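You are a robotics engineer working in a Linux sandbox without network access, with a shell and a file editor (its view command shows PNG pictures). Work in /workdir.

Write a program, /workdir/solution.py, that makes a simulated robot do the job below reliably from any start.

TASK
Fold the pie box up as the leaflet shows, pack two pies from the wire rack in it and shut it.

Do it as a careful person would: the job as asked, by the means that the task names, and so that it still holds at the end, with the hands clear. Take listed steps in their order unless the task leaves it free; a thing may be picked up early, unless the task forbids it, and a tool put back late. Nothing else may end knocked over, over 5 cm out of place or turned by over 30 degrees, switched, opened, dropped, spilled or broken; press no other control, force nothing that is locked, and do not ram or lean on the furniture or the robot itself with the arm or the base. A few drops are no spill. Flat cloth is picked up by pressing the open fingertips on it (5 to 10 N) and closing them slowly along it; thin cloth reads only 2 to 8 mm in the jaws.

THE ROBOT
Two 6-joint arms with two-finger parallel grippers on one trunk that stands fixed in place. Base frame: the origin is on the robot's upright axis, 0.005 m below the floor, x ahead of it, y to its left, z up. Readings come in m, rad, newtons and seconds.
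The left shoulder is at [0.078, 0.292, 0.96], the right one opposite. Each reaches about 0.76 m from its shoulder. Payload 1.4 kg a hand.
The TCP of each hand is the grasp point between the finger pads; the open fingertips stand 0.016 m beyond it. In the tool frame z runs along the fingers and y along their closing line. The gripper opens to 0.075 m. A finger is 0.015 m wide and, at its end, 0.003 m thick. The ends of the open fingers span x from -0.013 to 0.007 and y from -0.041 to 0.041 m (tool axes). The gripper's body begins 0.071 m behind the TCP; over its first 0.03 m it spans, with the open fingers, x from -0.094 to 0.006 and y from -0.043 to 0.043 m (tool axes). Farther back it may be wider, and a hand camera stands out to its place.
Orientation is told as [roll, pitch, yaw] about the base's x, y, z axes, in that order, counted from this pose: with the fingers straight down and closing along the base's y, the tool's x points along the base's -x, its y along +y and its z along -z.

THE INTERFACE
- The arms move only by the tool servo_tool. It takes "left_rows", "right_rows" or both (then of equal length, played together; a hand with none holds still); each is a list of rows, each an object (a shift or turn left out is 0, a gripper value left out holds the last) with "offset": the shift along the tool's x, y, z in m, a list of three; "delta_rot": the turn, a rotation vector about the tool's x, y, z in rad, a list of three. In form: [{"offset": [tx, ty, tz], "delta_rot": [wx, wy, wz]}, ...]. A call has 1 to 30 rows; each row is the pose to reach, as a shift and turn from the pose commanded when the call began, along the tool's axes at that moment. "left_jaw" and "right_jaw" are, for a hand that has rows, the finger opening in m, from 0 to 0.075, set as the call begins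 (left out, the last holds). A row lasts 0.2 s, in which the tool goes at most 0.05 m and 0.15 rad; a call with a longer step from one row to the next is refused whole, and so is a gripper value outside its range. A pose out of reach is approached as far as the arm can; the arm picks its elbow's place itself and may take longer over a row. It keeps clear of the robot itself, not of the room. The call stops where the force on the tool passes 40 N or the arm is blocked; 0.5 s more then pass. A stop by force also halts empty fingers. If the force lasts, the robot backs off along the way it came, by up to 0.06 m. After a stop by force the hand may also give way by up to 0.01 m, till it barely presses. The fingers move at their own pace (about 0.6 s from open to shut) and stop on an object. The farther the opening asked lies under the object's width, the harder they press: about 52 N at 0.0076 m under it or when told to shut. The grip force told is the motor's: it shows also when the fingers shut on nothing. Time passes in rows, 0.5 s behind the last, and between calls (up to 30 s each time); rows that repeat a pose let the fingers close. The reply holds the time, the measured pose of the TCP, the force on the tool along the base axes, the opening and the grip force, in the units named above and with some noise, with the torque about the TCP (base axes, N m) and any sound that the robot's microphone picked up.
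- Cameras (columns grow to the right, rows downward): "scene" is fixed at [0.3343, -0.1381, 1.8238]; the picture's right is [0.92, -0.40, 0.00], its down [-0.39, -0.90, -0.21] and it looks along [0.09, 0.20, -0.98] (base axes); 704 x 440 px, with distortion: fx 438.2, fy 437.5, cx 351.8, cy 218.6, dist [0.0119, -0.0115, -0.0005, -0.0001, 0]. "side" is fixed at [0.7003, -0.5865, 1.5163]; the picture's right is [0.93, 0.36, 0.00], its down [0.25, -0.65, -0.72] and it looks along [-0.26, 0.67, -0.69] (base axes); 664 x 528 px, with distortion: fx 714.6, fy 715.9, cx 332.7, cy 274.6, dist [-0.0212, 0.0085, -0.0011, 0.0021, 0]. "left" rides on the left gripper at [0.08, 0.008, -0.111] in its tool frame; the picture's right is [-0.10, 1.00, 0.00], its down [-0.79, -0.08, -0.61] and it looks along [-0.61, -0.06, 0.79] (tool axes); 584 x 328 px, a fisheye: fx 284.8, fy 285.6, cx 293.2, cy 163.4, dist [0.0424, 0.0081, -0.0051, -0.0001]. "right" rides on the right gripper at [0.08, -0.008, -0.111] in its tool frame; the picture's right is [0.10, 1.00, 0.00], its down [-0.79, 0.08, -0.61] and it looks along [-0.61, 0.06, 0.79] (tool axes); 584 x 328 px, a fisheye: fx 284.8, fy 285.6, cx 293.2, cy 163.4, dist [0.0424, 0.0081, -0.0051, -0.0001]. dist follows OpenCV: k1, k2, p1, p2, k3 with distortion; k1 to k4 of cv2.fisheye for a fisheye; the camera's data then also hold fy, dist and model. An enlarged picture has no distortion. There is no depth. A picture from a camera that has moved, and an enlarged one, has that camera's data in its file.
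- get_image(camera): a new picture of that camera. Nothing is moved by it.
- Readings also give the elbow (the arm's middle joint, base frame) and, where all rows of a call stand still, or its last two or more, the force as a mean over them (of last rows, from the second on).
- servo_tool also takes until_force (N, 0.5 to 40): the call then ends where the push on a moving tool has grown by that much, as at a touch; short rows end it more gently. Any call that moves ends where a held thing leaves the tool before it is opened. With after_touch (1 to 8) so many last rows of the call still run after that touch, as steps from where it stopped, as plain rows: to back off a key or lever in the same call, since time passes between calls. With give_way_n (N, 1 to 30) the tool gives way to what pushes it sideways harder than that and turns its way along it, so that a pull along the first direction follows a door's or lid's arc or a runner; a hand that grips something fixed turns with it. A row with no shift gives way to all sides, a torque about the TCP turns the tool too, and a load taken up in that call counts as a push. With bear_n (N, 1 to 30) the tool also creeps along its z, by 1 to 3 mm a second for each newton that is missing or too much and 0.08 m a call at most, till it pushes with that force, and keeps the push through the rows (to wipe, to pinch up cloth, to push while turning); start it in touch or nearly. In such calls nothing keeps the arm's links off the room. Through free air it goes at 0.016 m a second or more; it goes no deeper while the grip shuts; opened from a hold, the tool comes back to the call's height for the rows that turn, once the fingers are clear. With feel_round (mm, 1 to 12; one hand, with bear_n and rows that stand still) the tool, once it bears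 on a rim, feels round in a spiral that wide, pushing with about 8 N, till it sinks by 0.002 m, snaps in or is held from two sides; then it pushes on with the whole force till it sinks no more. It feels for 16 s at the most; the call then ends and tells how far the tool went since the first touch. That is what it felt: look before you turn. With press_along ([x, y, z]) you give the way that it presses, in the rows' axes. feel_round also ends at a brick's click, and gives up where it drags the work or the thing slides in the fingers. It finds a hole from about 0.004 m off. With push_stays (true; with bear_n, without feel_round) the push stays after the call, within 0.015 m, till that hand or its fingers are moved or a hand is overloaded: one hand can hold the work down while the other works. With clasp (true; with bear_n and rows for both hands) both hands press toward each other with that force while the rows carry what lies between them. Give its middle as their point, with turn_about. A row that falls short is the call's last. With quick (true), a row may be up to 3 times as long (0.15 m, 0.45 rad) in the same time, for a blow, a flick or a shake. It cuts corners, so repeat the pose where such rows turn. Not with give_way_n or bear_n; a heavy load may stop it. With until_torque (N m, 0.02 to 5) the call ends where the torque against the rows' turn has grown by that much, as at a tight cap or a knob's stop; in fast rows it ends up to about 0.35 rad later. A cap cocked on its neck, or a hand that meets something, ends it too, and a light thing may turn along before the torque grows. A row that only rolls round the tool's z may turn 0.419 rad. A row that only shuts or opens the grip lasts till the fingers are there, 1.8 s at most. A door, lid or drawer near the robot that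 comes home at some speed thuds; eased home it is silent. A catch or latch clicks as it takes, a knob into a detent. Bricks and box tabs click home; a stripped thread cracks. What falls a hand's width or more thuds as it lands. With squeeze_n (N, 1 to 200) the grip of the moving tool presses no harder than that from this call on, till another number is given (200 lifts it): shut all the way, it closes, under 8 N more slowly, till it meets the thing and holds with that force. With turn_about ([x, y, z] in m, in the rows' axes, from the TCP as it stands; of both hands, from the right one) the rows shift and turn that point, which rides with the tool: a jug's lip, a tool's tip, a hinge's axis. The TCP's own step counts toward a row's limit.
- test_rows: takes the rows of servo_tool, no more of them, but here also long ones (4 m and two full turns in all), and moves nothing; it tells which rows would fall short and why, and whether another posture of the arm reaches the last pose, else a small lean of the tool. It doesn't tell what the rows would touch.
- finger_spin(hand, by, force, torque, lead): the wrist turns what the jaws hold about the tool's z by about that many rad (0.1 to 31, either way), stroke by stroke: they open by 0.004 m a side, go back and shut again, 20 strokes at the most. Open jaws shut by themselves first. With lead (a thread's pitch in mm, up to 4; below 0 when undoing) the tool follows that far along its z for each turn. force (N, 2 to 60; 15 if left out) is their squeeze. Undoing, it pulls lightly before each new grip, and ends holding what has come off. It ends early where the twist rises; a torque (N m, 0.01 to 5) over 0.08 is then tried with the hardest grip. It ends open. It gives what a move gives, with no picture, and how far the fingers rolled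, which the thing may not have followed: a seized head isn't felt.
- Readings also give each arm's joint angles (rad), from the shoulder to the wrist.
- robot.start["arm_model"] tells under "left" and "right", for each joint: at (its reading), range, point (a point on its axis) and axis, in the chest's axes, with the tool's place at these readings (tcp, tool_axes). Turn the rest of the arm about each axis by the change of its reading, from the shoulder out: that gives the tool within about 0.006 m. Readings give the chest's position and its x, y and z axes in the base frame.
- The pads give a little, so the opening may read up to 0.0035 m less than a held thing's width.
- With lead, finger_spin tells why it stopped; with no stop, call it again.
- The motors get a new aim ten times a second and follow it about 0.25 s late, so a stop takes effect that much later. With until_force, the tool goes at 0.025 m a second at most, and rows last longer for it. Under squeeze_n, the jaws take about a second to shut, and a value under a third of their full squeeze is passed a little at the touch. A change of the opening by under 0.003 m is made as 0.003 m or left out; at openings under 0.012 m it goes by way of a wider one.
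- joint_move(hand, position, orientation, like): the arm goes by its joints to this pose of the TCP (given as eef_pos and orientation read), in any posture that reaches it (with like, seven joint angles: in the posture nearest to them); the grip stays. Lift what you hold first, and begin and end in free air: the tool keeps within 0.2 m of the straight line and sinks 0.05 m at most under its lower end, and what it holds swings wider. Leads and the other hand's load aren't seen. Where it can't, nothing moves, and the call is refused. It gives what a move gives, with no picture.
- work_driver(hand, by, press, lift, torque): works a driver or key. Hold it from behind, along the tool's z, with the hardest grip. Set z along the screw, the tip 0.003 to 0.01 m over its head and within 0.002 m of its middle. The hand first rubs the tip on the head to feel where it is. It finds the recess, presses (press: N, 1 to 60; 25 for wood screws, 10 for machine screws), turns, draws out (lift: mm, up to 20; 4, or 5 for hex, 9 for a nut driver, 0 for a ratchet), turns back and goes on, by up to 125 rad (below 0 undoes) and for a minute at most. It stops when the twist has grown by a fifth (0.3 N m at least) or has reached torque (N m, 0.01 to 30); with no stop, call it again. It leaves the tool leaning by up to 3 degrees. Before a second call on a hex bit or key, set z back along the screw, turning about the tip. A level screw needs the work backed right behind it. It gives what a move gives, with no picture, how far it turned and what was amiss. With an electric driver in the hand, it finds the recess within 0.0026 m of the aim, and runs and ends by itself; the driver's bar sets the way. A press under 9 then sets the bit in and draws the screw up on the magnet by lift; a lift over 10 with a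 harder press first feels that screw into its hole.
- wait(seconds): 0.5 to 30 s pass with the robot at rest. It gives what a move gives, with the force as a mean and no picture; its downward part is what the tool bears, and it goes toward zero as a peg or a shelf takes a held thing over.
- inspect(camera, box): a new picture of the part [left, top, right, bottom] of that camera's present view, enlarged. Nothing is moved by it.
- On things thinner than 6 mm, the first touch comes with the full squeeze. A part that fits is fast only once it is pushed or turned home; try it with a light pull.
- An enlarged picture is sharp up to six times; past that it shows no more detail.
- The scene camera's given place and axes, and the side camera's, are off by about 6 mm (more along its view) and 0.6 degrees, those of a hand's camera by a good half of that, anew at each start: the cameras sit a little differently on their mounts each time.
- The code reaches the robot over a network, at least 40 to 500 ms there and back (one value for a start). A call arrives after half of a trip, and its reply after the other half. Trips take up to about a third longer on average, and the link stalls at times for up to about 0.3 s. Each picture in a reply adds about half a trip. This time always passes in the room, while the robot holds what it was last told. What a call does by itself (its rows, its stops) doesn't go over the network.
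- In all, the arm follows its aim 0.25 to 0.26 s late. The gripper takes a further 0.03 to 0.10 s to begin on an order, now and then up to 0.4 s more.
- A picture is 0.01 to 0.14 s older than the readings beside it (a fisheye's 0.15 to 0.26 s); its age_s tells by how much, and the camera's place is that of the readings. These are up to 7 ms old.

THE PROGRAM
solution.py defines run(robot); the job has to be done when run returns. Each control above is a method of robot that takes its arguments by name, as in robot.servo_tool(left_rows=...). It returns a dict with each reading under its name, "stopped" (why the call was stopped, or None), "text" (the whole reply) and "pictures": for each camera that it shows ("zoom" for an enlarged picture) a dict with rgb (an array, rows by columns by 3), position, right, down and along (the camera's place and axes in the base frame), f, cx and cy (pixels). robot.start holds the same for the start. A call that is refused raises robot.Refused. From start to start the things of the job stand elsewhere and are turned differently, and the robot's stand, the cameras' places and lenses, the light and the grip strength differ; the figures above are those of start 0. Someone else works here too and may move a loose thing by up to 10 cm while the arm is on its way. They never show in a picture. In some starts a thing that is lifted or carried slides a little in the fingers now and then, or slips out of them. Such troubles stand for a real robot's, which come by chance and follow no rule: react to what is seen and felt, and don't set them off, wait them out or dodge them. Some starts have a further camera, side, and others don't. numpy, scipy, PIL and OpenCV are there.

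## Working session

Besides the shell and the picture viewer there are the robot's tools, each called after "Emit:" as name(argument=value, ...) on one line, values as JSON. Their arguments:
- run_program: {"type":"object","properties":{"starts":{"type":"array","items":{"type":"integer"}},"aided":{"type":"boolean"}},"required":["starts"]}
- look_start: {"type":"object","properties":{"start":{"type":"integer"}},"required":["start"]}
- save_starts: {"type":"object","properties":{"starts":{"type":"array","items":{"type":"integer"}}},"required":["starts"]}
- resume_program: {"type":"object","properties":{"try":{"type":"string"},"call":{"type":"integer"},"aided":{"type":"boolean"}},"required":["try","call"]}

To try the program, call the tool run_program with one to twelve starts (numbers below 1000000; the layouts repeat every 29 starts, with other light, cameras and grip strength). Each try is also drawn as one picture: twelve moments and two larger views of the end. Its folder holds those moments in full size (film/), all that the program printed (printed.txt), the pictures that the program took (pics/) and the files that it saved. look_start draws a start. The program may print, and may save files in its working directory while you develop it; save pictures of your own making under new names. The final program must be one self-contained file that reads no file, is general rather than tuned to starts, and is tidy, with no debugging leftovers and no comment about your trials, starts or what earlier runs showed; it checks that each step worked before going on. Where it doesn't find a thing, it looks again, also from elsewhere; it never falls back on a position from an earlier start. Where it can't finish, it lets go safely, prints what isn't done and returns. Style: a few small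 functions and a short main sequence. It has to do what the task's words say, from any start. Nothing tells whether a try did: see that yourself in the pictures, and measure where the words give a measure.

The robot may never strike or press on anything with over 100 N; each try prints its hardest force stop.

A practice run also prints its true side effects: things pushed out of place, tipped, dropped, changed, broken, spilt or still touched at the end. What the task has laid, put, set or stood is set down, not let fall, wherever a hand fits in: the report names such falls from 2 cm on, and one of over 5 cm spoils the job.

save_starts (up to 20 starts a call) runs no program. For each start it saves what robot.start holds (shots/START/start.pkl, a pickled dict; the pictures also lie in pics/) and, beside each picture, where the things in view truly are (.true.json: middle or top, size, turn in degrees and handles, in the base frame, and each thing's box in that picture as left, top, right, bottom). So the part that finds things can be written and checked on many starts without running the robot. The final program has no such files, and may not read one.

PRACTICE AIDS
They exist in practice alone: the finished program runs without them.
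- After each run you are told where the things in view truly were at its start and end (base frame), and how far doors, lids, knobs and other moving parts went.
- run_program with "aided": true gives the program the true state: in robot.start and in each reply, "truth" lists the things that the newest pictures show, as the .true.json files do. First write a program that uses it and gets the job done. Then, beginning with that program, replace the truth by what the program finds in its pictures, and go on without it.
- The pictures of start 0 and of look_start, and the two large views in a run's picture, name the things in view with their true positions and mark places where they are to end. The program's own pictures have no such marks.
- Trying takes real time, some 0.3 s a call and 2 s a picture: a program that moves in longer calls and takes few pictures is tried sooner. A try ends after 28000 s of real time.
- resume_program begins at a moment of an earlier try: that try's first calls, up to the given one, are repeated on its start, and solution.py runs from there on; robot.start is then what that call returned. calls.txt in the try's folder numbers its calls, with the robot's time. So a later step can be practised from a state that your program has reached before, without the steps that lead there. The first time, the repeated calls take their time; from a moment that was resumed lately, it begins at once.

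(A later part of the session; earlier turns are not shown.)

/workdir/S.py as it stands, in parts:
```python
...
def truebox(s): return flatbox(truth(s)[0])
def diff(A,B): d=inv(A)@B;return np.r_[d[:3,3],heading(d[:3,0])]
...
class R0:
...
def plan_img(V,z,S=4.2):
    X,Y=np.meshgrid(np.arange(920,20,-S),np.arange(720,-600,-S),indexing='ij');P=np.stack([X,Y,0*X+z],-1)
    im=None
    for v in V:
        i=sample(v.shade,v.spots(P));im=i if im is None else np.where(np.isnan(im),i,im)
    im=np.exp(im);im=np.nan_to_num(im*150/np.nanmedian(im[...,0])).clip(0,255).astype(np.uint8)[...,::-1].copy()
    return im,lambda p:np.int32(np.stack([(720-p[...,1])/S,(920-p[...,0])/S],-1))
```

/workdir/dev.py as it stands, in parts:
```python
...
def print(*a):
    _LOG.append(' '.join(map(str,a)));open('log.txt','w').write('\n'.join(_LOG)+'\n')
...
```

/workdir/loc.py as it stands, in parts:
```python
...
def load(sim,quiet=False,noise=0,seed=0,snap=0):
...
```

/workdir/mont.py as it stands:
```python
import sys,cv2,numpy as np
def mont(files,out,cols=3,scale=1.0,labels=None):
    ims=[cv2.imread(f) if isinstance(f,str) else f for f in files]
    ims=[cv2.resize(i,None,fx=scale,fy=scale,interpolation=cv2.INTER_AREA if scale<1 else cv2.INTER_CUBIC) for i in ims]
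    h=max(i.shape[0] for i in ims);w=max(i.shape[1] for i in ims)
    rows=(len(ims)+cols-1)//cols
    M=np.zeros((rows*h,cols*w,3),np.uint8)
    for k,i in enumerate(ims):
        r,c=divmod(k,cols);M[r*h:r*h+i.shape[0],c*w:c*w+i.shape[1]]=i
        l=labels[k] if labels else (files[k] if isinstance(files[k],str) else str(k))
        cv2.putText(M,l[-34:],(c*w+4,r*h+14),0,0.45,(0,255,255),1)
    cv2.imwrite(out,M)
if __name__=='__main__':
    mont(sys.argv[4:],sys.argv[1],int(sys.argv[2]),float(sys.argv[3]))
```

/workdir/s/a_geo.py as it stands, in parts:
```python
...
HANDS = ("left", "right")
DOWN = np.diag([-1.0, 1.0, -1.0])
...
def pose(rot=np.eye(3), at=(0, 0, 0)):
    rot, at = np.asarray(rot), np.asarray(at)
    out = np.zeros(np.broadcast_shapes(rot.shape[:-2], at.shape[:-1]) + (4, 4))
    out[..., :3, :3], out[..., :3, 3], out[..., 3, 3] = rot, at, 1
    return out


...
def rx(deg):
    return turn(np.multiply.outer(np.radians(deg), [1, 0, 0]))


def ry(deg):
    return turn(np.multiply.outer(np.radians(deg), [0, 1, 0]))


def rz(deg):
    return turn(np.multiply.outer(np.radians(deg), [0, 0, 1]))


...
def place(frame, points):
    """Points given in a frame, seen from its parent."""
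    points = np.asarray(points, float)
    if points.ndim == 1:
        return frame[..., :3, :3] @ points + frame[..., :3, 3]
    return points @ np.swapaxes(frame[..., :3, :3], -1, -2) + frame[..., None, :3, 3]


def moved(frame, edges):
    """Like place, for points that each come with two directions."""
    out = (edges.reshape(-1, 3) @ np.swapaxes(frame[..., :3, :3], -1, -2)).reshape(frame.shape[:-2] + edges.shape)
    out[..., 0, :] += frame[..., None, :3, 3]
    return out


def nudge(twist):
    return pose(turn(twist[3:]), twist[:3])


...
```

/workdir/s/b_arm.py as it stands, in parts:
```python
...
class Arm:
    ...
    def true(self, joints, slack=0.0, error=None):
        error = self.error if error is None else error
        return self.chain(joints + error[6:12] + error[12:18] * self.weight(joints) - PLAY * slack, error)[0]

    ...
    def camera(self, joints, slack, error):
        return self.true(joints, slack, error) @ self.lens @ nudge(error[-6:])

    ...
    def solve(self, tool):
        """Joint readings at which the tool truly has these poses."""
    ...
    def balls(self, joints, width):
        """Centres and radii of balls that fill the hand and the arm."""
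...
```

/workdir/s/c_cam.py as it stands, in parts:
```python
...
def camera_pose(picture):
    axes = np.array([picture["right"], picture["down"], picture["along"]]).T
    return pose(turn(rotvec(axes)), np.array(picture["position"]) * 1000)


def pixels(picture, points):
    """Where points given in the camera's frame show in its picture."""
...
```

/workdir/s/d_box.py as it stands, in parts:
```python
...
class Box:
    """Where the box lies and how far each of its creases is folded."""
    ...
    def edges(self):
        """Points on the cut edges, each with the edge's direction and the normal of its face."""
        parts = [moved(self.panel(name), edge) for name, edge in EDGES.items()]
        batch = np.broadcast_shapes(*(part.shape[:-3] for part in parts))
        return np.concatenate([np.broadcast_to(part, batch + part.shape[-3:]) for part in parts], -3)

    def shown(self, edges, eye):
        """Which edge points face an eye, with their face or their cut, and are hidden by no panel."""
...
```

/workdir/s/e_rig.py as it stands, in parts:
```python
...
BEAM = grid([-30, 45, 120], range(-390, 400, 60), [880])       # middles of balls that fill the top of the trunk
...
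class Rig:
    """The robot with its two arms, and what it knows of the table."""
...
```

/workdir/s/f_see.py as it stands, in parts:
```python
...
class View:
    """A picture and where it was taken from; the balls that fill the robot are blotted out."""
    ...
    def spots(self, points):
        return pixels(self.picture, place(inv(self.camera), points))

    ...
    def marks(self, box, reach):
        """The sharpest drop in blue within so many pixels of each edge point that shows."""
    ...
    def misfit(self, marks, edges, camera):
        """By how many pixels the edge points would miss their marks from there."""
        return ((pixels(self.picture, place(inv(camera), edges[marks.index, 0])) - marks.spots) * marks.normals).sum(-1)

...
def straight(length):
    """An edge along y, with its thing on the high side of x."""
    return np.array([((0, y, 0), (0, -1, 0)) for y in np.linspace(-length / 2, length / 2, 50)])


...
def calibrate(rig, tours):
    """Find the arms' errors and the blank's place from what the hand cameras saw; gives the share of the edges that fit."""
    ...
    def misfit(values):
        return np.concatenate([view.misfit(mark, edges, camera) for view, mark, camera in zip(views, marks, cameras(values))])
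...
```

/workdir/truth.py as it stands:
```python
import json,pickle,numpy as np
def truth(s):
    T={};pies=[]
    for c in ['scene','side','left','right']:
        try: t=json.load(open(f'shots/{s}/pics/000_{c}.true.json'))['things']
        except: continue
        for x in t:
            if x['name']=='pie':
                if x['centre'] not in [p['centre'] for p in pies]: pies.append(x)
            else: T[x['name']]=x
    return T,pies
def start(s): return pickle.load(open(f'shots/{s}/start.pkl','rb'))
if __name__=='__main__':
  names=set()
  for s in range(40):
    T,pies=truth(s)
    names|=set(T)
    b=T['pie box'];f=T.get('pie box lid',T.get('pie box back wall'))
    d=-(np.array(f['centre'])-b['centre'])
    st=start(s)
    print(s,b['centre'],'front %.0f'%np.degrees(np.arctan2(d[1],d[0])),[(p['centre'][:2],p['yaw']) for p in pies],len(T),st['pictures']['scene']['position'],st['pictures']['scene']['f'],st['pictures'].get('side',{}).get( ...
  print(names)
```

Emit:
run_program(starts=[2,3,5,12,15,21,27,30], aided=true)

```text
start 2: the program ran to its end; ended at 218 s after 140 calls; force stops 0; side effects: none; picture: runs/058_start2/film.png
truly, at the start (base frame, m): pie box middle [0.491, 0.314, 0.726], turned 47.0 degrees; pie middle [0.712, 0.156, 0.753], turned -70.0 degrees; pie box inside top [0.489, 0.315, 0.728], turned 47.0 degrees; pie middle [0.746, 0.075, 0.754], turned -63.0 degrees; pie box left back ear middle [0.349, 0.301, 0.726], turned to 0.0 degrees (shut 90.0, open 0.0); pie box left lid wing middle [0.288, 0.372, 0.726], turned to 0.0 degrees (shut 90.0, open 0.0); pie box left side middle [0.417, 0.236, 0.726], turned to 0.0 degrees (shut 90.0, open 0.0); pie box back wall middle [0.422, 0.379, 0.726],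 turned to -0.0 degrees (shut 90.0, open 0.0); pie box lid middle [0.356, 0.44, 0.726], turned to 0.0 degrees (shut 90.0, open 0.0); pie box left front ear middle [0.487, 0.171, 0.726], turned to -0.0 degrees (shut 90.0, open 0.0); pie box lid flap middle [0.295, 0.499, 0.726], turned to 0.0 degrees (shut 90.0, open 0.0); pie box front wall middle [0.56, 0.249, 0.726], turned to -0.0 degrees (shut 90.0, open 0.0); pie box right back ear middle [0.495, 0.457, 0.726], turned to 0.0 degrees (shut 90.0, open 0.0); pie box right lid wing middle [0.42, 0.513, 0.726], turned to 0.0 degrees (shut 90.0, open 0.0); pie box wall top middle [0.581, 0.23, 0.726], turned to -0.0 degrees (shut 90.0, open 0.0); pie box right side middle [0.564, 0.392, 0.726], turned to -0.0 degrees (shut 90.0, open 0.0)
truly, at the end (base frame, m): pie box middle [0.491, 0.314, 0.726], turned 47.0 degrees; pie middle [0.712, 0.156, 0.753], turned -70.0 degrees; pie box inside top [0.489, 0.315, 0.728], turned 47.0 degrees; pie middle [0.746, 0.075, 0.754], turned -63.0 degrees; pie box lid flap middle [0.295, 0.499, 0.726], turned to 0.0 degrees (shut 90.0, open 0.0); pie box left lid wing middle [0.288, 0.372, 0.726], turned to 0.0 degrees (shut 90.0, open 0.0); pie box lid middle [0.356, 0.44, 0.726], turned to 0.0 degrees (shut 90.0, open 0.0); pie box right lid wing middle [0.42, 0.513, 0.726], turned to 0.0 degrees (shut 90.0, open 0.0); pie box back wall middle [0.422, 0.379, 0.726], turned to -0.0 degrees (shut 90.0, open 0.0); pie box left back ear middle [0.349, 0.301, 0.726], turned to 0.0 degrees (shut 90.0, open 0.0); teal t-shirt middle [-0.065, 0.637, 0.748], its own corners (two of the hem, then the upper outer ends) [[-0.1, 0.553, 0.727], [-0.011, 0.577, 0.74], [0.039, 0.633, 0.736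], [-0.168, 0.667, 0.726]], the middle of its top edge [0.023, 0.706, 0.739], 24% lying open; pie box right back ear middle [0.495, 0.457, 0.726], turned to 0.0 degrees (shut 90.0, open 0.0); pie box left side middle [0.417, 0.236, 0.726], turned to 0.0 degrees (shut 90.0, open 0.0); pie box right side middle [0.564, 0.392, 0.726], turned to -0.0 degrees (shut 90.0, open 0.0)
truly, parts that move: pie box left back ear turns from 90 (shut) to 0 (open) degrees: 0 at the start, 0 to 0 on the way, 0 at the end; pie box left lid wing turns from 90 (shut) to 0 (open) degrees: 0 at the start, 0 to 0 on the way, 0 at the end; pie box left side turns from 90 (shut) to 0 (open) degrees: 0 at the start, 0 to 0 on the way, 0 at the end; pie box back wall turns from 90 (shut) to 0 (open) degrees: -0 at the start, -0 to -0 on the way, -0 at the end; pie box lid turns from 90 (shut) to 0 (open) degrees: 0 at the start, 0 to 0 on the way, 0 at the end; pie box left front ear turns from 90 (shut) to 0 (open) degrees: -0 at the start, -0 to -0 on the way, -0 at the end; pie box lid flap turns from 90 (shut) to 0 (open) degrees: 0 at the start, 0 to 0 on the way, 0 at the end; pie box front wall turns from 90 (shut) to 0 (open) degrees: -0 at the start, -0 to -0 on the way, -0 at the end

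start 3: the program ran to its end; ended at 278 s after 143 calls; force stops 0; side effects: none; picture: runs/058_start3/film.png
truly, at the start (base frame, m): pie box middle [0.512, 0.124, 0.738], turned 9.0 degrees; pie middle [0.514, -0.124, 0.764], turned -16.0 degrees; pie box inside top [0.511, 0.126, 0.74], turned 9.0 degrees; pie middle [0.431, -0.094, 0.764], turned -23.0 degrees; wire rack middle [0.473, -0.109, 0.744], turned -110.0 degrees; pie box left front ear middle [0.421, 0.014, 0.738], turned to -0.0 degrees (shut 90.0, open 0.0); pie box lid flap middle [0.47, 0.39, 0.738], turned to 0.0 degrees (shut 90.0, open 0.0); pie box inner wall middle [0.535, -0.026, 0.738], turned to -0.0 degrees (shut 90.0, open 0.0); pie box wall top middle [0.531, 0.002, 0.738], turned to -0.0 degrees (shut 90.0, open 0.0); pie box left lid wing middle [0.388, 0.294, 0.738], turned to 0.0 degrees (shut 90.0, open 0.0); pie box front wall middle [0.526, 0.031, 0.738], turned to -0.0 degrees (shut 90.0, open 0.0); pie box left side middle [0.406, 0.108, 0.738], turned to 0.0 degrees (shut 90.0, open 0.0); pie box lid middle [0.483, 0.306, 0.738], turned to -0.0 degrees (shut 90.0, open 0.0); napkin middle [0.565, -0.378, 0.758], its own corners [[0.513, -0.403, 0.739], [0.582, -0.467, 0.743], [0.627, -0.429, 0.741], [0.557, -0.25, 0.739]], 28% lying open; pie box right lid wing middle [0.578, 0.324, 0.738], turned to 0.0 degrees (shut 90.0, open 0.0); pie box left back ear middle [0.391, 0.201, 0.738], turned to 0.0 degrees (shut 90.0, open 0.0)
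truly, at the end (base frame, m): pie box middle [0.512, 0.124, 0.738], turned 9.0 degrees; pie middle [0.514, -0.124, 0.764], turned -16.0 degrees; pie box inside top [0.511, 0.126, 0.74], turned 9.0 degrees; pie middle [0.431, -0.094, 0.764], turned -23.0 degrees; pie box left lid wing middle [0.388, 0.294, 0.738], turned to 0.0 degrees (shut 90.0, open 0.0); pie box lid flap middle [0.47, 0.39, 0.738], turned to 0.0 degrees (shut 90.0, open 0.0); napkin middle [0.565, -0.378, 0.758], its own corners [[0.513, -0.403, 0.739], [0.582, -0.467, 0.743], [0.627, -0.429, 0.741], [0.557, -0.25, 0.739]], 28% lying open; pie box lid middle [0.483, 0.306, 0.738], turned to -0.0 degrees (shut 90.0, open 0.0); pie box left back ear middle [0.391, 0.201, 0.738], turned to 0.0 degrees (shut 90.0, open 0.0)
truly, parts that move: pie box left front ear turns from 90 (shut) to 0 (open) degrees: -0 at the start, -0 to -0 on the way, -0 at the end; pie box lid flap turns from 90 (shut) to 0 (open) degrees: 0 at the start, 0 to 0 on the way, 0 at the end; pie box inner wall turns from 90 (shut) to 0 (open) degrees: -0 at the start, -0 to -0 on the way, -0 at the end; pie box wall top turns from 90 (shut) to 0 (open) degrees: -0 at the start, -0 to -0 on the way, -0 at the end; pie box left lid wing turns from 90 (shut) to 0 (open) degrees: 0 at the start, 0 to 0 on the way, 0 at the end; pie box front wall turns from 90 (shut) to 0 (open) degrees: -0 at the start, -0 to -0 on the way, -0 at the end; pie box left side turns from 90 (shut) to 0 (open) degrees: 0 at the start, 0 to 0 on the way, 0 at the end; pie box lid turns from 90 (shut) to 0 (open) degrees: -0 at the start, -0 to -0 on the way, -0 at the end

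start 5: the program ran to its end; ended at 242 s after 144 calls; force stops 0; side effects: none; picture: runs/058_start5/film.png
truly, at the start (base frame, m): pie box middle [0.43, 0.155, 0.727], turned 32.0 degrees; pie middle [0.702, -0.115, 0.755], turned 11.0 degrees; pie box inside top [0.43, 0.156, 0.729], turned 32.0 degrees; pie middle [0.614, -0.125, 0.754], turned 4.0 degrees; pie box back wall middle [0.38, 0.235, 0.727], turned to -0.0 degrees (shut 90.0, open 0.0); pie box left back ear middle [0.29, 0.178, 0.727], turned to 0.0 degrees (shut 90.0, open 0.0); pie box lid middle [0.333, 0.311, 0.727], turned to 0.0 degrees (shut 90.0, open 0.0); pie box left lid wing middle [0.25, 0.263, 0.727], turned to 0.0 degrees (shut 90.0, open 0.0); pie box left side middle [0.339, 0.098, 0.727], turned to 0.0 degrees (shut 90.0, open 0.0); pie box right back ear middle [0.471, 0.291, 0.727], turned to 0.0 degrees (shut 90.0, open 0.0); pie box right lid wing middle [0.413, 0.365, 0.727], turned to 0.0 degrees (shut 90.0, open 0.0); pie box lid flap middle [0.288, 0.383, 0.727], turned to 0.0 degrees (shut 90.0, open 0.0); pie box right side middle [0.521, 0.211, 0.727], turned to -0.0 degrees (shut 90.0, open 0.0); pie box front wall middle [0.481, 0.074, 0.727], turned to -0.0 degrees (shut 90.0, open 0.0); pie box left front ear middle [0.39, 0.017, 0.727], turned to -0.0 degrees (shut 90.0, open 0.0); pie box wall top middle [0.496, 0.05, 0.727], turned to -0.0 degrees (shut 90.0, open 0.0)
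truly, at the end (base frame, m): pie box middle [0.43, 0.155, 0.727], turned 32.0 degrees; pie middle [0.702, -0.115, 0.755], turned 11.0 degrees; pie box inside top [0.43, 0.156, 0.729], turned 32.0 degrees; pie middle [0.614, -0.125, 0.754], turned 4.0 degrees; pie box lid flap middle [0.288, 0.383, 0.727], turned to 0.0 degrees (shut 90.0, open 0.0); teal t-shirt middle [0.057, 0.653, 0.749], its own corners (two of the hem, then the upper outer ends) [[0.006, 0.577, 0.727], [0.098, 0.583, 0.741], [0.158, 0.627, 0.737], [-0.038, 0.702, 0.727]], the middle of its top edge [0.157, 0.703, 0.74], 24% lying open; pie box lid middle [0.333, 0.311, 0.727], turned to 0.0 degrees (shut 90.0, open 0.0); pie box right lid wing middle [0.413, 0.365, 0.727], turned to 0.0 degrees (shut 90.0, open 0.0); pie box left lid wing middle [0.25, 0.263, 0.727], turned to 0.0 degrees (shut 90.0, open 0.0); pie box back wall middle [0.38, 0.235, 0.727], turned to -0.0 degrees (shut 90.0, open 0.0); pie box right back ear middle [0.471, 0.291, 0.727], turned to 0.0 degrees (shut 90.0, open 0.0); pie box left back ear middle [0.29, 0.178, 0.727], turned to 0.0 degrees (shut 90.0, open 0.0)
truly, parts that move: pie box back wall turns from 90 (shut) to 0 (open) degrees: -0 at the start, -0 to -0 on the way, -0 at the end; pie box left back ear turns from 90 (shut) to 0 (open) degrees: 0 at the start, 0 to 0 on the way, 0 at the end; pie box lid turns from 90 (shut) to 0 (open) degrees: 0 at the start, 0 to 0 on the way, 0 at the end; pie box left lid wing turns from 90 (shut) to 0 (open) degrees: 0 at the start, 0 to 0 on the way, 0 at the end; pie box left side turns from 90 (shut) to 0 (open) degrees: 0 at the start, 0 to 0 on the way, 0 at the end; pie box right back ear turns from 90 (shut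) to 0 (open) degrees: 0 at the start, 0 to 0 on the way, 0 at the end; pie box right lid wing turns from 90 (shut) to 0 (open) degrees: 0 at the start, 0 to 0 on the way, 0 at the end; pie box lid flap turns from 90 (shut) to 0 (open) degrees: 0 at the start, 0 to 0 on the way, 0 at the end

start 12: the program ran to its end; ended at 243 s after 141 calls; force stops 0; side effects: none; picture: runs/058_start12/film.png
truly, at the start (base frame, m): pie box middle [0.376, 0.159, 0.727], turned 4.0 degrees; pie middle [0.391, -0.166, 0.755], turned -136.0 degrees; pie box inside top [0.376, 0.16, 0.729], turned 4.0 degrees; pie middle [0.458, -0.11, 0.754], turned -143.0 degrees; wire rack middle [0.425, -0.138, 0.734], turned 130.0 degrees; pie box left side middle [0.269, 0.152, 0.727], turned to 0.0 degrees (shut 90.0, open 0.0); pie box inner wall middle [0.386, 0.007, 0.727], turned to -0.0 degrees (shut 90.0, open 0.0); pie box left back ear middle [0.263, 0.246, 0.727], turned to 0.0 degrees (shut 90.0, open 0.0); pie box wall top middle [0.384, 0.035, 0.727], turned to -0.0 degrees (shut 90.0, open 0.0); pie box left front ear middle [0.275, 0.057, 0.727], turned to -0.0 degrees (shut 90.0, open 0.0); pie box back wall middle [0.37, 0.253, 0.727], turned to -0.0 degrees (shut 90.0, open 0.0); pie box front wall middle [0.382, 0.064, 0.727], turned to -0.0 degrees (shut 90.0, open 0.0); pie box left lid wing middle [0.268, 0.339, 0.727], turned to 0.0 degrees (shut 90.0, open 0.0); pie box right side middle [0.483, 0.165, 0.727], turned to -0.0 degrees (shut 90.0, open 0.0); pie box lid middle [0.364, 0.342, 0.727], turned to -0.0 degrees (shut 90.0, open 0.0); pie box right back ear middle [0.477, 0.259, 0.727], turned to 0.0 degrees (shut 90.0, open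 0.0)
truly, at the end (base frame, m): pie box middle [0.376, 0.159, 0.727], turned 4.0 degrees; pie middle [0.391, -0.166, 0.755], turned -136.0 degrees; pie box inside top [0.376, 0.16, 0.729], turned 4.0 degrees; pie middle [0.458, -0.11, 0.754], turned -143.0 degrees; pie box lid flap middle [0.359, 0.427, 0.727], turned to 0.0 degrees (shut 90.0, open 0.0); pie box left lid wing middle [0.268, 0.339, 0.727], turned to 0.0 degrees (shut 90.0, open 0.0); napkin middle [0.502, -0.395, 0.747], its own corners [[0.451, -0.422, 0.728], [0.522, -0.484, 0.732], [0.566, -0.444, 0.73], [0.491, -0.267, 0.728]], 28% lying open; pie box lid middle [0.364, 0.342, 0.727], turned to -0.0 degrees (shut 90.0, open 0.0); pie box left back ear middle [0.263, 0.246, 0.727], turned to 0.0 degrees (shut 90.0, open 0.0); pie box right lid wing middle [0.46, 0.352, 0.727], turned to 0.0 degrees (shut 90.0, open 0.0); pie box back wall middle [0.37, 0.253, 0.727], turned to -0.0 degrees (shut 90.0, open 0.0); wire rack middle [0.425, -0.138, 0.734], turned 130.0 degrees; pie box left side middle [0.269, 0.152, 0.727], turned to 0.0 degrees (shut 90.0, open 0.0); pie box right back ear middle [0.477, 0.259, 0.727], turned to 0.0 degrees (shut 90.0, open 0.0)
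truly, parts that move: pie box left side turns from 90 (shut) to 0 (open) degrees: 0 at the start, 0 to 0 on the way, 0 at the end; pie box inner wall turns from 90 (shut) to 0 (open) degrees: -0 at the start, -0 to -0 on the way, -0 at the end; pie box left back ear turns from 90 (shut) to 0 (open) degrees: 0 at the start, 0 to 0 on the way, 0 at the end; pie box wall top turns from 90 (shut) to 0 (open) degrees: -0 at the start, -0 to -0 on the way, -0 at the end; pie box left front ear turns from 90 (shut) to 0 (open) degrees: -0 at the start, -0 to -0 on the way, -0 at the end; pie box back wall turns from 90 (shut) to 0 (open) degrees: -0 at the start, -0 to -0 on the way, -0 at the end; pie box front wall turns from 90 (shut) to 0 (open) degrees: -0 at the start, -0 to -0 on the way, -0 at the end; pie box left lid wing turns from 90 (shut) to 0 (open) degrees: 0 at the start, 0 to 0 on the way, 0 at the end

start 15: the program ran to its end; ended at 267 s after 143 calls; force stops 0; side effects: none; picture: runs/058_start15/film.png
truly, at the start (base frame, m): pie box middle [0.454, 0.128, 0.736], turned -32.0 degrees; pie middle [0.48, -0.116, 0.762], turned -14.0 degrees; pie box inside top [0.455, 0.13, 0.738], turned -32.0 degrees; pie middle [0.566, -0.133, 0.762], turned -7.0 degrees; pie box left side middle [0.363, 0.185, 0.736], turned to 0.0 degrees (shut 90.0, open 0.0); pie box left front ear middle [0.313, 0.104, 0.736], turned to -0.0 degrees (shut 90.0, open 0.0); pie box left back ear middle [0.412, 0.265, 0.736], turned to 0.0 degrees (shut 90.0, open 0.0); pie box front wall middle [0.404, 0.048, 0.736], turned to -0.0 degrees (shut 90.0, open 0.0); pie box back wall middle [0.504, 0.209, 0.736], turned to -0.0 degrees (shut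 90.0, open 0.0); pie box wall top middle [0.389, 0.023, 0.736], turned to -0.0 degrees (shut 90.0, open 0.0); pie box inner wall middle [0.374, -0.001, 0.736], turned to -0.0 degrees (shut 90.0, open 0.0); pie box left lid wing middle [0.471, 0.338, 0.736], turned to 0.0 degrees (shut 90.0, open 0.0); pie box right side middle [0.545, 0.072, 0.736], turned to -0.0 degrees (shut 90.0, open 0.0); pie box lid middle [0.551, 0.285, 0.736], turned to -0.0 degrees (shut 90.0, open 0.0); pie box right front ear middle [0.495, -0.009, 0.736], turned to -0.0 degrees (shut 90.0, open 0.0); pie box right back ear middle [0.595, 0.152, 0.736], turned to 0.0 degrees (shut 90.0, open 0.0)
truly, at the end (base frame, m): pie box middle [0.454, 0.128, 0.736], turned -32.0 degrees; pie middle [0.48, -0.116, 0.762], turned -14.0 degrees; pie box inside top [0.455, 0.13, 0.738], turned -32.0 degrees; pie middle [0.566, -0.133, 0.762], turned -7.0 degrees; napkin middle [0.444, -0.4, 0.756], its own corners [[0.389, -0.417, 0.737], [0.447, -0.491, 0.741], [0.497, -0.461, 0.738], [0.458, -0.273, 0.737]], 28% lying open; pie box left lid wing middle [0.471, 0.338, 0.736], turned to 0.0 degrees (shut 90.0, open 0.0); pie box left back ear middle [0.412, 0.265, 0.736], turned to 0.0 degrees (shut 90.0, open 0.0); pie box left side middle [0.363, 0.185, 0.736], turned to 0.0 degrees (shut 90.0, open 0.0)
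truly, parts that move: pie box left side turns from 90 (shut) to 0 (open) degrees: 0 at the start, 0 to 0 on the way, 0 at the end; pie box left front ear turns from 90 (shut) to 0 (open) degrees: -0 at the start, -0 to -0 on the way, -0 at the end; pie box left back ear turns from 90 (shut) to 0 (open) degrees: 0 at the start, 0 to 0 on the way, 0 at the end; pie box front wall turns from 90 (shut) to 0 (open) degrees: -0 at the start, -0 to -0 on the way, -0 at the end; pie box back wall turns from 90 (shut) to 0 (open) degrees: -0 at the start, -0 to -0 on the way, -0 at the end; pie box wall top turns from 90 (shut) to 0 (open) degrees: -0 at the start, -0 to -0 on the way, -0 at the end; pie box inner wall turns from 90 (shut) to 0 (open) degrees: -0 at the start, -0 to -0 on the way, -0 at the end; pie box left lid wing turns from 90 (shut) to 0 (open) degrees: 0 at the start, 0 to 0 on the way, 0 at the end

start 21: the program ran to its end; ended at 243 s after 144 calls; force stops 0; side effects: none; picture: runs/058_start21/film.png
truly, at the start (base frame, m): pie box middle [0.431, 0.026, 0.726], turned 7.0 degrees; pie middle [0.668, -0.289, 0.753], turned -29.0 degrees; pie box inside top [0.43, 0.027, 0.727], turned 7.0 degrees; pie middle [0.594, -0.242, 0.753], turned -36.0 degrees; pie box lid flap middle [0.397, 0.293, 0.726], turned to 0.0 degrees (shut 90.0, open 0.0); pie box left front ear middle [0.337, -0.082, 0.726], turned to -0.0 degrees (shut 90.0, open 0.0); pie box inner wall middle [0.45, -0.125, 0.726], turned to -0.0 degrees (shut 90.0, open 0.0); teal t-shirt middle [0.161, 0.583, 0.748], its own corners (two of the hem, then the upper outer ends) [[0.096, 0.52, 0.726], [0.186, 0.506, 0.739], [0.254, 0.537, 0.735], [0.078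, 0.651, 0.725]], the middle of its top edge [0.269, 0.611, 0.738], 24% lying open; pie box wall top middle [0.446, -0.097, 0.726], turned to -0.0 degrees (shut 90.0, open 0.0); pie box front wall middle [0.443, -0.068, 0.726], turned to -0.0 degrees (shut 90.0, open 0.0); pie box lid middle [0.407, 0.208, 0.726], turned to 0.0 degrees (shut 90.0, open 0.0); pie box left lid wing middle [0.312, 0.199, 0.726], turned to 0.0 degrees (shut 90.0, open 0.0); pie box left side middle [0.324, 0.012, 0.726], turned to 0.0 degrees (shut 90.0, open 0.0); pie box right lid wing middle [0.502, 0.224, 0.726], turned to 0.0 degrees (shut 90.0, open 0.0); pie box right front ear middle [0.549, -0.055, 0.726], turned to -0.0 degrees (shut 90.0, open 0.0); wire rack middle [0.631, -0.265, 0.732], turned -123.0 degrees
truly, at the end (base frame, m): pie box middle [0.431, 0.026, 0.726], turned 7.0 degrees; pie middle [0.668, -0.289, 0.753], turned -29.0 degrees; pie box inside top [0.43, 0.027, 0.727], turned 7.0 degrees; pie middle [0.594, -0.242, 0.753], turned -36.0 degrees; teal t-shirt middle [0.161, 0.583, 0.748], its own corners (two of the hem, then the upper outer ends) [[0.096, 0.52, 0.726], [0.186, 0.506, 0.739], [0.254, 0.537, 0.735], [0.078, 0.651, 0.725]], the middle of its top edge [0.269, 0.611, 0.738], 24% lying open; pie box lid flap middle [0.397, 0.293, 0.726], turned to 0.0 degrees (shut 90.0, open 0.0); pie box left lid wing middle [0.312, 0.199, 0.726], turned to 0.0 degrees (shut 90.0, open 0.0); pie box lid middle [0.407, 0.208, 0.726], turned to 0.0 degrees (shut 90.0, open 0.0)
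truly, parts that move: pie box lid flap turns from 90 (shut) to 0 (open) degrees: 0 at the start, 0 to 0 on the way, 0 at the end; pie box left front ear turns from 90 (shut) to 0 (open) degrees: -0 at the start, -0 to -0 on the way, -0 at the end; pie box inner wall turns from 90 (shut) to 0 (open) degrees: -0 at the start, -0 to -0 on the way, -0 at the end; pie box wall top turns from 90 (shut) to 0 (open) degrees: -0 at the start, -0 to -0 on the way, -0 at the end; pie box front wall turns from 90 (shut) to 0 (open) degrees: -0 at the start, -0 to -0 on the way, -0 at the end; pie box lid turns from 90 (shut) to 0 (open) degrees: 0 at the start, 0 to 0 on the way, 0 at the end; pie box left lid wing turns from 90 (shut) to 0 (open) degrees: 0 at the start, 0 to 0 on the way, 0 at the end; pie box left side turns from 90 (shut) to 0 (open) degrees: 0 at the start, 0 to 0 on the way, 0 at the end

start 27: the program ran to its end; ended at 263 s after 142 calls; force stops 0; side effects: none; picture: runs/058_start27/film.png
truly, at the start (base frame, m): pie box middle [0.409, 0.227, 0.724], turned -167.0 degrees; pie middle [0.719, 0.267, 0.75], turned 67.0 degrees; pie box inside top [0.409, 0.225, 0.726], turned -167.0 degrees; pie middle [0.68, 0.188, 0.75], turned 60.0 degrees; pie box inner wall middle [0.375, 0.375, 0.724], turned to -0.0 degrees (shut 90.0, open 0.0); pie box wall top middle [0.382, 0.347, 0.724], turned to -0.0 degrees (shut 90.0, open 0.0); pie box front wall middle [0.388, 0.319, 0.724], turned to -0.0 degrees (shut 90.0, open 0.0); pie box right lid wing middle [0.356, 0.023, 0.724], turned to 0.0 degrees (shut 90.0, open 0.0); pie box left front ear middle [0.492, 0.343, 0.724], turned to -0.0 degrees (shut 90.0, open 0.0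); pie box right back ear middle [0.325, 0.111, 0.724], turned to 0.0 degrees (shut 90.0, open 0.0); pie box right front ear middle [0.284, 0.296, 0.724], turned to -0.0 degrees (shut 90.0, open 0.0); box leaflet middle [0.532, 0.586, 0.855], turned -35.0 degrees; pie box lid middle [0.449, 0.047, 0.724], turned to -0.0 degrees (shut 90.0, open 0.0); pie box lid flap middle [0.468, -0.036, 0.724], turned to 0.0 degrees (shut 90.0, open 0.0); pie box left side middle [0.513, 0.25, 0.724], turned to -0.0 degrees (shut 90.0, open 0.0); pie box right side middle [0.304, 0.203, 0.724], turned to -0.0 degrees (shut 90.0, open 0.0)
truly, at the end (base frame, m): pie box middle [0.409, 0.227, 0.724], turned -167.0 degrees; pie middle [0.719, 0.267, 0.75], turned 67.0 degrees; pie box inside top [0.409, 0.225, 0.726], turned -167.0 degrees; pie middle [0.68, 0.188, 0.75], turned 60.0 degrees; pie box inner wall middle [0.375, 0.375, 0.724], turned to -0.0 degrees (shut 90.0, open 0.0); pie box right front ear middle [0.284, 0.296, 0.724], turned to -0.0 degrees (shut 90.0, open 0.0); pie box wall top middle [0.382, 0.347, 0.724], turned to -0.0 degrees (shut 90.0, open 0.0); pie box front wall middle [0.388, 0.319, 0.724], turned to -0.0 degrees (shut 90.0, open 0.0); box leaflet middle [0.532, 0.586, 0.855], turned -35.0 degrees; pie box right side middle [0.304, 0.203, 0.724], turned to -0.0 degrees (shut 90.0, open 0.0); pie box left front ear middle [0.492, 0.343, 0.724], turned to -0.0 degrees (shut 90.0, open 0.0); teal t-shirt middle [-0.112, 0.632, 0.746], its own corners (two of the hem, then the upper outer ends) [[-0.144, 0.547, 0.724], [-0.056, 0.574, 0.738], [-0.008, 0.632, 0.734], [-0.216, 0.658, 0.724]], the middle of its top edge [-0.027, 0.705, 0.737], 24% lying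 open
truly, parts that move: pie box inner wall turns from 90 (shut) to 0 (open) degrees: -0 at the start, -0 to -0 on the way, -0 at the end; pie box wall top turns from 90 (shut) to 0 (open) degrees: -0 at the start, -0 to -0 on the way, -0 at the end; pie box front wall turns from 90 (shut) to 0 (open) degrees: -0 at the start, -0 to -0 on the way, -0 at the end; pie box right lid wing turns from 90 (shut) to 0 (open) degrees: 0 at the start, 0 to 0 on the way, 0 at the end; pie box left front ear turns from 90 (shut) to 0 (open) degrees: -0 at the start, -0 to -0 on the way, -0 at the end; pie box right back ear turns from 90 (shut) to 0 (open) degrees: 0 at the start, 0 to 0 on the way, 0 at the end; pie box right front ear turns from 90 (shut) to 0 (open) degrees: -0 at the start, -0 to -0 on the way, -0 at the end; pie box lid turns from 90 (shut) to 0 (open) degrees: -0 at the start, -0 to -0 on the way, -0 at the end

start 30: the program ran to its end; ended at 251 s after 140 calls; force stops 0; side effects: none; picture: runs/058_start30/film.png
truly, at the start (base frame, m): pie box middle [0.352, 0.151, 0.735], turned 23.0 degrees; pie middle [0.383, -0.16, 0.761], turned -173.0 degrees; pie box inside top [0.351, 0.152, 0.737], turned 23.0 degrees; pie middle [0.471, -0.155, 0.761], turned -180.0 degrees; wire rack middle [0.427, -0.157, 0.741], turned 93.0 degrees; pie box left side middle [0.253, 0.109, 0.735], turned to 0.0 degrees (shut 90.0, open 0.0); pie box back wall middle [0.315, 0.238, 0.735], turned to -0.0 degrees (shut 90.0, open 0.0); pie box left back ear middle [0.217, 0.197, 0.735], turned to 0.0 degrees (shut 90.0, open 0.0); pie box front wall middle [0.388, 0.063, 0.735], turned to -0.0 degrees (shut 90.0, open 0.0); pie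 box left front ear middle [0.289, 0.022, 0.735], turned to -0.0 degrees (shut 90.0, open 0.0); pie box right side middle [0.451, 0.192, 0.735], turned to -0.0 degrees (shut 90.0, open 0.0); pie box wall top middle [0.399, 0.036, 0.735], turned to -0.0 degrees (shut 90.0, open 0.0); pie box inner wall middle [0.41, 0.01, 0.735], turned to -0.0 degrees (shut 90.0, open 0.0); pie box lid middle [0.281, 0.321, 0.735], turned to 0.0 degrees (shut 90.0, open 0.0); pie box right back ear middle [0.414, 0.279, 0.735], turned to 0.0 degrees (shut 90.0, open 0.0); pie box left lid wing middle [0.191, 0.287, 0.735], turned to 0.0 degrees (shut 90.0, open 0.0)
truly, at the end (base frame, m): pie box middle [0.352, 0.151, 0.735], turned 23.0 degrees; pie middle [0.383, -0.16, 0.761], turned -173.0 degrees; pie box inside top [0.351, 0.152, 0.737], turned 23.0 degrees; pie middle [0.471, -0.155, 0.761], turned -180.0 degrees; napkin middle [0.351, -0.435, 0.755], its own corners [[0.298, -0.457, 0.736], [0.362, -0.526, 0.74], [0.409, -0.491, 0.738], [0.353, -0.308, 0.736]], 28% lying open; pie box lid flap middle [0.249, 0.399, 0.735], turned to 0.0 degrees (shut 90.0, open 0.0); pie box lid middle [0.281, 0.321, 0.735], turned to 0.0 degrees (shut 90.0, open 0.0); pie box right lid wing middle [0.369, 0.36, 0.735], turned to 0.0 degrees (shut 90.0, open 0.0); pie box left lid wing middle [0.191, 0.287, 0.735], turned to 0.0 degrees (shut 90.0, open 0.0); pie box back wall middle [0.315, 0.238, 0.735], turned to -0.0 degrees (shut 90.0, open 0.0); pie box right back ear middle [0.414, 0.279, 0.735], turned to 0.0 degrees (shut 90.0, open 0.0); pie box left back ear middle [0.217, 0.197, 0.735], turned to 0.0 degrees (shut 90.0, open 0.0); wire rack middle [0.427, -0.157, 0.741], turned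 93.0 degrees; teal t-shirt middle [0.45, 0.777, 0.757], its own corners (two of the hem, then the upper outer ends) [[0.36, 0.763, 0.735], [0.426, 0.7, 0.749], [0.499, 0.686, 0.745], [0.421, 0.88, 0.735]], the middle of its top edge [0.554, 0.737, 0.748], 24% lying open; wooden saucer middle [0.451, -0.754, 0.744], turned -94.0 degrees
truly, parts that move: pie box left side turns from 90 (shut) to 0 (open) degrees: 0 at the start, 0 to 0 on the way, 0 at the end; pie box back wall turns from 90 (shut) to 0 (open) degrees: -0 at the start, -0 to -0 on the way, -0 at the end; pie box left back ear turns from 90 (shut) to 0 (open) degrees: 0 at the start, 0 to 0 on the way, 0 at the end; pie box front wall turns from 90 (shut) to 0 (open) degrees: -0 at the start, -0 to -0 on the way, -0 at the end; pie box left front ear turns from 90 (shut) to 0 (open) degrees: -0 at the start, -0 to -0 on the way, -0 at the end; pie box right side turns from 90 (shut) to 0 (open) degrees: -0 at the start, -0 to -0 on the way, -0 at the end; pie box wall top turns from 90 (shut) to 0 (open) degrees: -0 at the start, -0 to -0 on the way, -0 at the end; pie box inner wall turns from 90 (shut) to 0 (open) degrees: -0 at the start, -0 to -0 on the way, -0 at the end
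```

```bash
cd /workdir && cat >> S.py <<'E'
def out(s,r='058'): return pickle.load(open(f'runs/{r}_start{s}/out.pkl','rb'))
def mkview(rig,pic,cam,J={}):
    for h,j in J.items(): rig.arms[h].joints=j
    b=[a.balls(a.joints,a.jaw) for a in rig.arms.values()]+[(BEAM,np.full(len(BEAM),70))]
    a=rig.arms.get(cam)
    return View(pic,a.camera(a.joints,a.slack,a.error) if a else rig.mounts[cam]@camera_pose(pic),*map(np.concatenate,zip(*b)))
def mktours(rig,o):
    T=[]
    for h,(P,J,Sl) in zip(HANDS,o['tours']):
        rig.arms[h].jaw=0
        T.append((np.array([mkview(rig,p,h,{**o['J'],h:j}) for p,j in zip(P,J)]),J,Sl))
    return T
def draw(v,box=None,m=None,k=1):
    im=v.picture['rgb'][...,::-1].copy();im[np.isnan(v.shade[...,0])]//=2;im=cv2.resize(im,None,fx=k,fy=k)
    if box is not None:
        e=box.edges()
        for p in v.spots(e[box.shown(e,v.camera[:3,3]),0]): cv2.circle(im,np.int32((p+.5)*k),k-1,(0,0,255),-1)
    if m is not None:
        for p in m.spots: cv2.circle(im,np.int32((p+.5)*k),k-1,(255,0,0),-1)
    return im
E
cat > x.py <<'E'
from S import *
from multiprocessing import Pool
import warnings;warnings.simplefilter('ignore')
def one(s):
    o=out(s);R=[];t=time.time();ims=[]
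    for sl in(slice(None),slice(0,None,2),slice(1,None,2)):
        rig=Rig(R0(o['start']));rig.box=Box(o['FEL'][0]);T=[tuple(x[sl] for x in t) for t in mktours(rig,o)]
        q=calibrate(rig,T);R.append(rig)
        if sl==slice(None):
            b=Box(o['FEL'][0]);e=b.edges()
            M=[[v.misfit(v.marks(b,3),e,v.camera) for v in t[0]] for t in T]
            txt=f"{s} q{q:.2f} {diff(truebox(s),rig.box.frame)} t{time.time()-t:.0f} "+' | '.join(' '.join('%d/%.1f'%(len(m),np.median(np.abs(m))) for m in x[::2]) for x in M)
            ims=[draw(t[0][5],b) for t in T]
    for h in HANDS:
        W=np.array([R[0].box.frame@pose(at=[0,0,16]) for _ in range(27)]);W[:,:2,3]=350,130
        W[:,:3,:3]=[rz(a+(-30 if h=='left' else 50))@rx(b)@ry(c)@DOWN for a in(-70,0,70) for b in(-40,0,40) for c in(-40,-20,0)]
        J=R[0].arms[h].solve(W);P=[place(inv(r.box.frame)@r.arms[h].true(J),[0,0,15]) for r in R]
        txt+=f"\n   {h} halves {np.sqrt(((P[1]-P[2])**2).mean(0))} cam {R[0].arms[h].error[-6:-3]}"
    return txt,ims
R=Pool(2).map(one,[2,3,5,12,15,21,27,30])
for r in R: print(r[0])
mont([i for r in R[:5] for i in r[1]][:9],'v/a.jpg',3)
E
python3 x.py; cat runs/058_*/log.txt
```

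```text
2 q0.96 [-0.46 -0.64  3.26  0.18] t10 182/0.2 117/0.5 236/0.2 172/0.2 156/0.5 172/0.2 139/0.7 181/0.2 | 265/0.2 240/0.5 227/0.5 244/0.5 188/0.2 236/0.5 167/0.2 139/0.7
   left halves [1.65 0.94 1.22] cam [-0.34 -0.71  2.07]
   right halves [3.   2.91 2.65] cam [-0.68 -1.29  0.4 ]
3 q0.95 [-0.53  2.82  3.51  0.08] t12 146/0.7 189/0.2 144/0.5 188/0.5 176/0.5 194/0.4 115/0.5 131/0.5 | 143/0.2 173/1.0 128/0.2 146/0.5 125/0.5 184/0.7 113/0.2 151/0.5
   left halves [1.59 0.66 0.49] cam [ 0.27 -0.82  5.06]
   right halves [0.48 0.76 1.53] cam [-0.38 -1.11 -2.33]
5 q0.96 [-6.06 -6.39 -0.18  0.56] t10 84/0.2 152/0.2 146/0.2 226/0.2 149/0.5 149/0.2 161/0.2 164/0.2 | 126/0.5 151/0.5 167/0.5 182/1.0 142/0.2 224/0.5 153/0.2 151/0.2
   left halves [1.23 0.33 0.62] cam [-0.   -0.74  1.55]
   right halves [0.7  0.74 1.91] cam [0.04 0.73 0.59]
12 q0.95 [ 1.05  0.99  4.66 -0.11] t9 150/0.2 146/0.2 180/0.5 208/0.2 176/0.2 163/0.2 172/0.2 182/0.2 | 215/0.2 187/0.2 142/0.5 151/0.2 146/0.7 177/0.5 98/0.5 198/0.2
   left halves [0.83 1.29 0.8 ] cam [-1.93  2.45 -6.07]
   right halves [0.66 0.87 0.91] cam [-4.35 -1.55  3.06]
15 q0.97 [ 2.14 -6.58  3.27  0.05] t12 146/0.2 152/0.5 146/0.5 181/0.2 174/0.2 152/0.2 224/0.5 172/0.5 | 161/0.5 132/0.5 181/0.2 204/0.6 171/0.2 218/0.5 224/0.2 180/0.5
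   left halves [0.25 0.62 1.19] cam [0.48 1.87 1.86]
   right halves [0.92 0.88 1.9 ] cam [ 1.94  3.15 -3.78]
21 q0.96 [-0.44  6.64  4.54  0.04] t11 169/0.2 153/0.2 202/0.5 141/0.5 195/0.5 176/0.5 181/0.2 123/0.2 | 124/0.5 139/0.2 155/0.2 185/0.2 199/0.5 130/0.7 156/0.5 165/0.5
   left halves [0.37 0.6  0.5 ] cam [-3.25  2.34 -3.72]
   right halves [0.71 0.58 1.73] cam [-1.14 -0.98 -0.72]
27 q0.96 [3.59 6.18 4.4  0.11] t11 132/0.7 131/0.2 127/0.5 199/0.2 180/0.2 196/0.5 163/0.5 122/0.5 | 138/0.2 152/0.5 168/0.2 210/0.2 129/0.2 164/0.2 154/0.2 112/0.5
   left halves [0.54 1.31 1.07] cam [-0.71  1.98  5.17]
   right halves [0.61 1.1  2.17] cam [2.12 3.4  2.99]
30 q0.95 [-3.01 -8.18  4.88 -0.02] t9 173/0.5 164/0.2 182/0.2 143/0.5 173/0.5 157/0.5 116/0.2 199/0.2 | 118/0.5 127/0.5 195/0.2 232/0.2 136/1.7 235/0.5 175/0.2 165/0.5
   left halves [0.28 0.29 1.12] cam [ 0.71 -0.34  3.27]
   right halves [1.78 4.2  1.83] cam [-1.43 -0.07  3.23]
0.43395142555236815 0.3714101629257201 0.715223083129296 243.3
0.72004577091762 0.33951004409790037 0.7265576942150409 266.7
0.39245699814387736 0.23090522384643553 0.5032502467815693 218.4
0.33838026523590087 0.20466530036926264 0.4545335659613976 242.6
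0.5138807347842625 0.3818555741310119 0.7400634032029372 262.8
0.6727486457143511 0.33795818662643434 0.7316232754633978 277.4
0.7069524642399379 0.40930561161041257 0.5929522683070256 251.3
0.5601891653878348 0.26525799536705014 0.511521526483389 241.9
```

```bash
cd /workdir && cat > x.py <<'E'
from S import *
from multiprocessing import Pool
import warnings;warnings.simplefilter('ignore')
def one(s):
    o=out(s);rig=Rig(R0(o['start']));rig.box=Box(o['FEL'][0]);T=mktours(rig,o);calibrate(rig,T);ims=[]
    for h,t in zip(HANDS,T):
        a=rig.arms[h];im=np.max([v.picture['rgb'] for v in t[0]],0)[...,::-1]
        p=pixels(t[0][0].picture,place(inv(a.lens@nudge(a.error[-6:])),np.array([7.,0,16])))
        c=cv2.warpAffine(im,np.array([[6,0,60-6*p[0]],[0,6,60-6*p[1]]]),(120,140),flags=cv2.INTER_CUBIC);cv2.circle(c,(60,60),2,(0,0,255),-1);ims.append(c)
    V=[mkview(rig,p,c,o['J']) for p,c in zip(o['V'],rig.mounts)];F,E,L=o['FEL']
    im,f=plan_img(V,F[2,3],5.5)
    for e,c in[(moved(E,straight(1300)),(0,255,0)),(moved(L,straight(390)),(0,0,255))]:
        for p in f(e[:,0]): cv2.circle(im,p,1,c,-1)
    return np.vstack([np.hstack(ims),im[:,:240]]),({h:a.error for h,a in rig.arms.items()},rig.box.frame)
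SS=[2,3,5,12,15,21,27,30]
R=Pool(2).map(one,SS);pickle.dump(dict(zip(SS,[r[1] for r in R])),open('cal58.pkl','wb'))
mont([r[0] for r in R],'v/a.jpg',8)
mont([p['rgb'][...,::-1] for s in SS[:6] for p in out(s)['ZP']],'v/b.jpg',6,.5);print([p['rgb'].shape for p in out(2)['ZP']+out(2)['Z']])
E
python3 x.py
```

```text
[(442, 704, 3), (524, 664, 3), (442, 704, 3), (524, 664, 3)]
```

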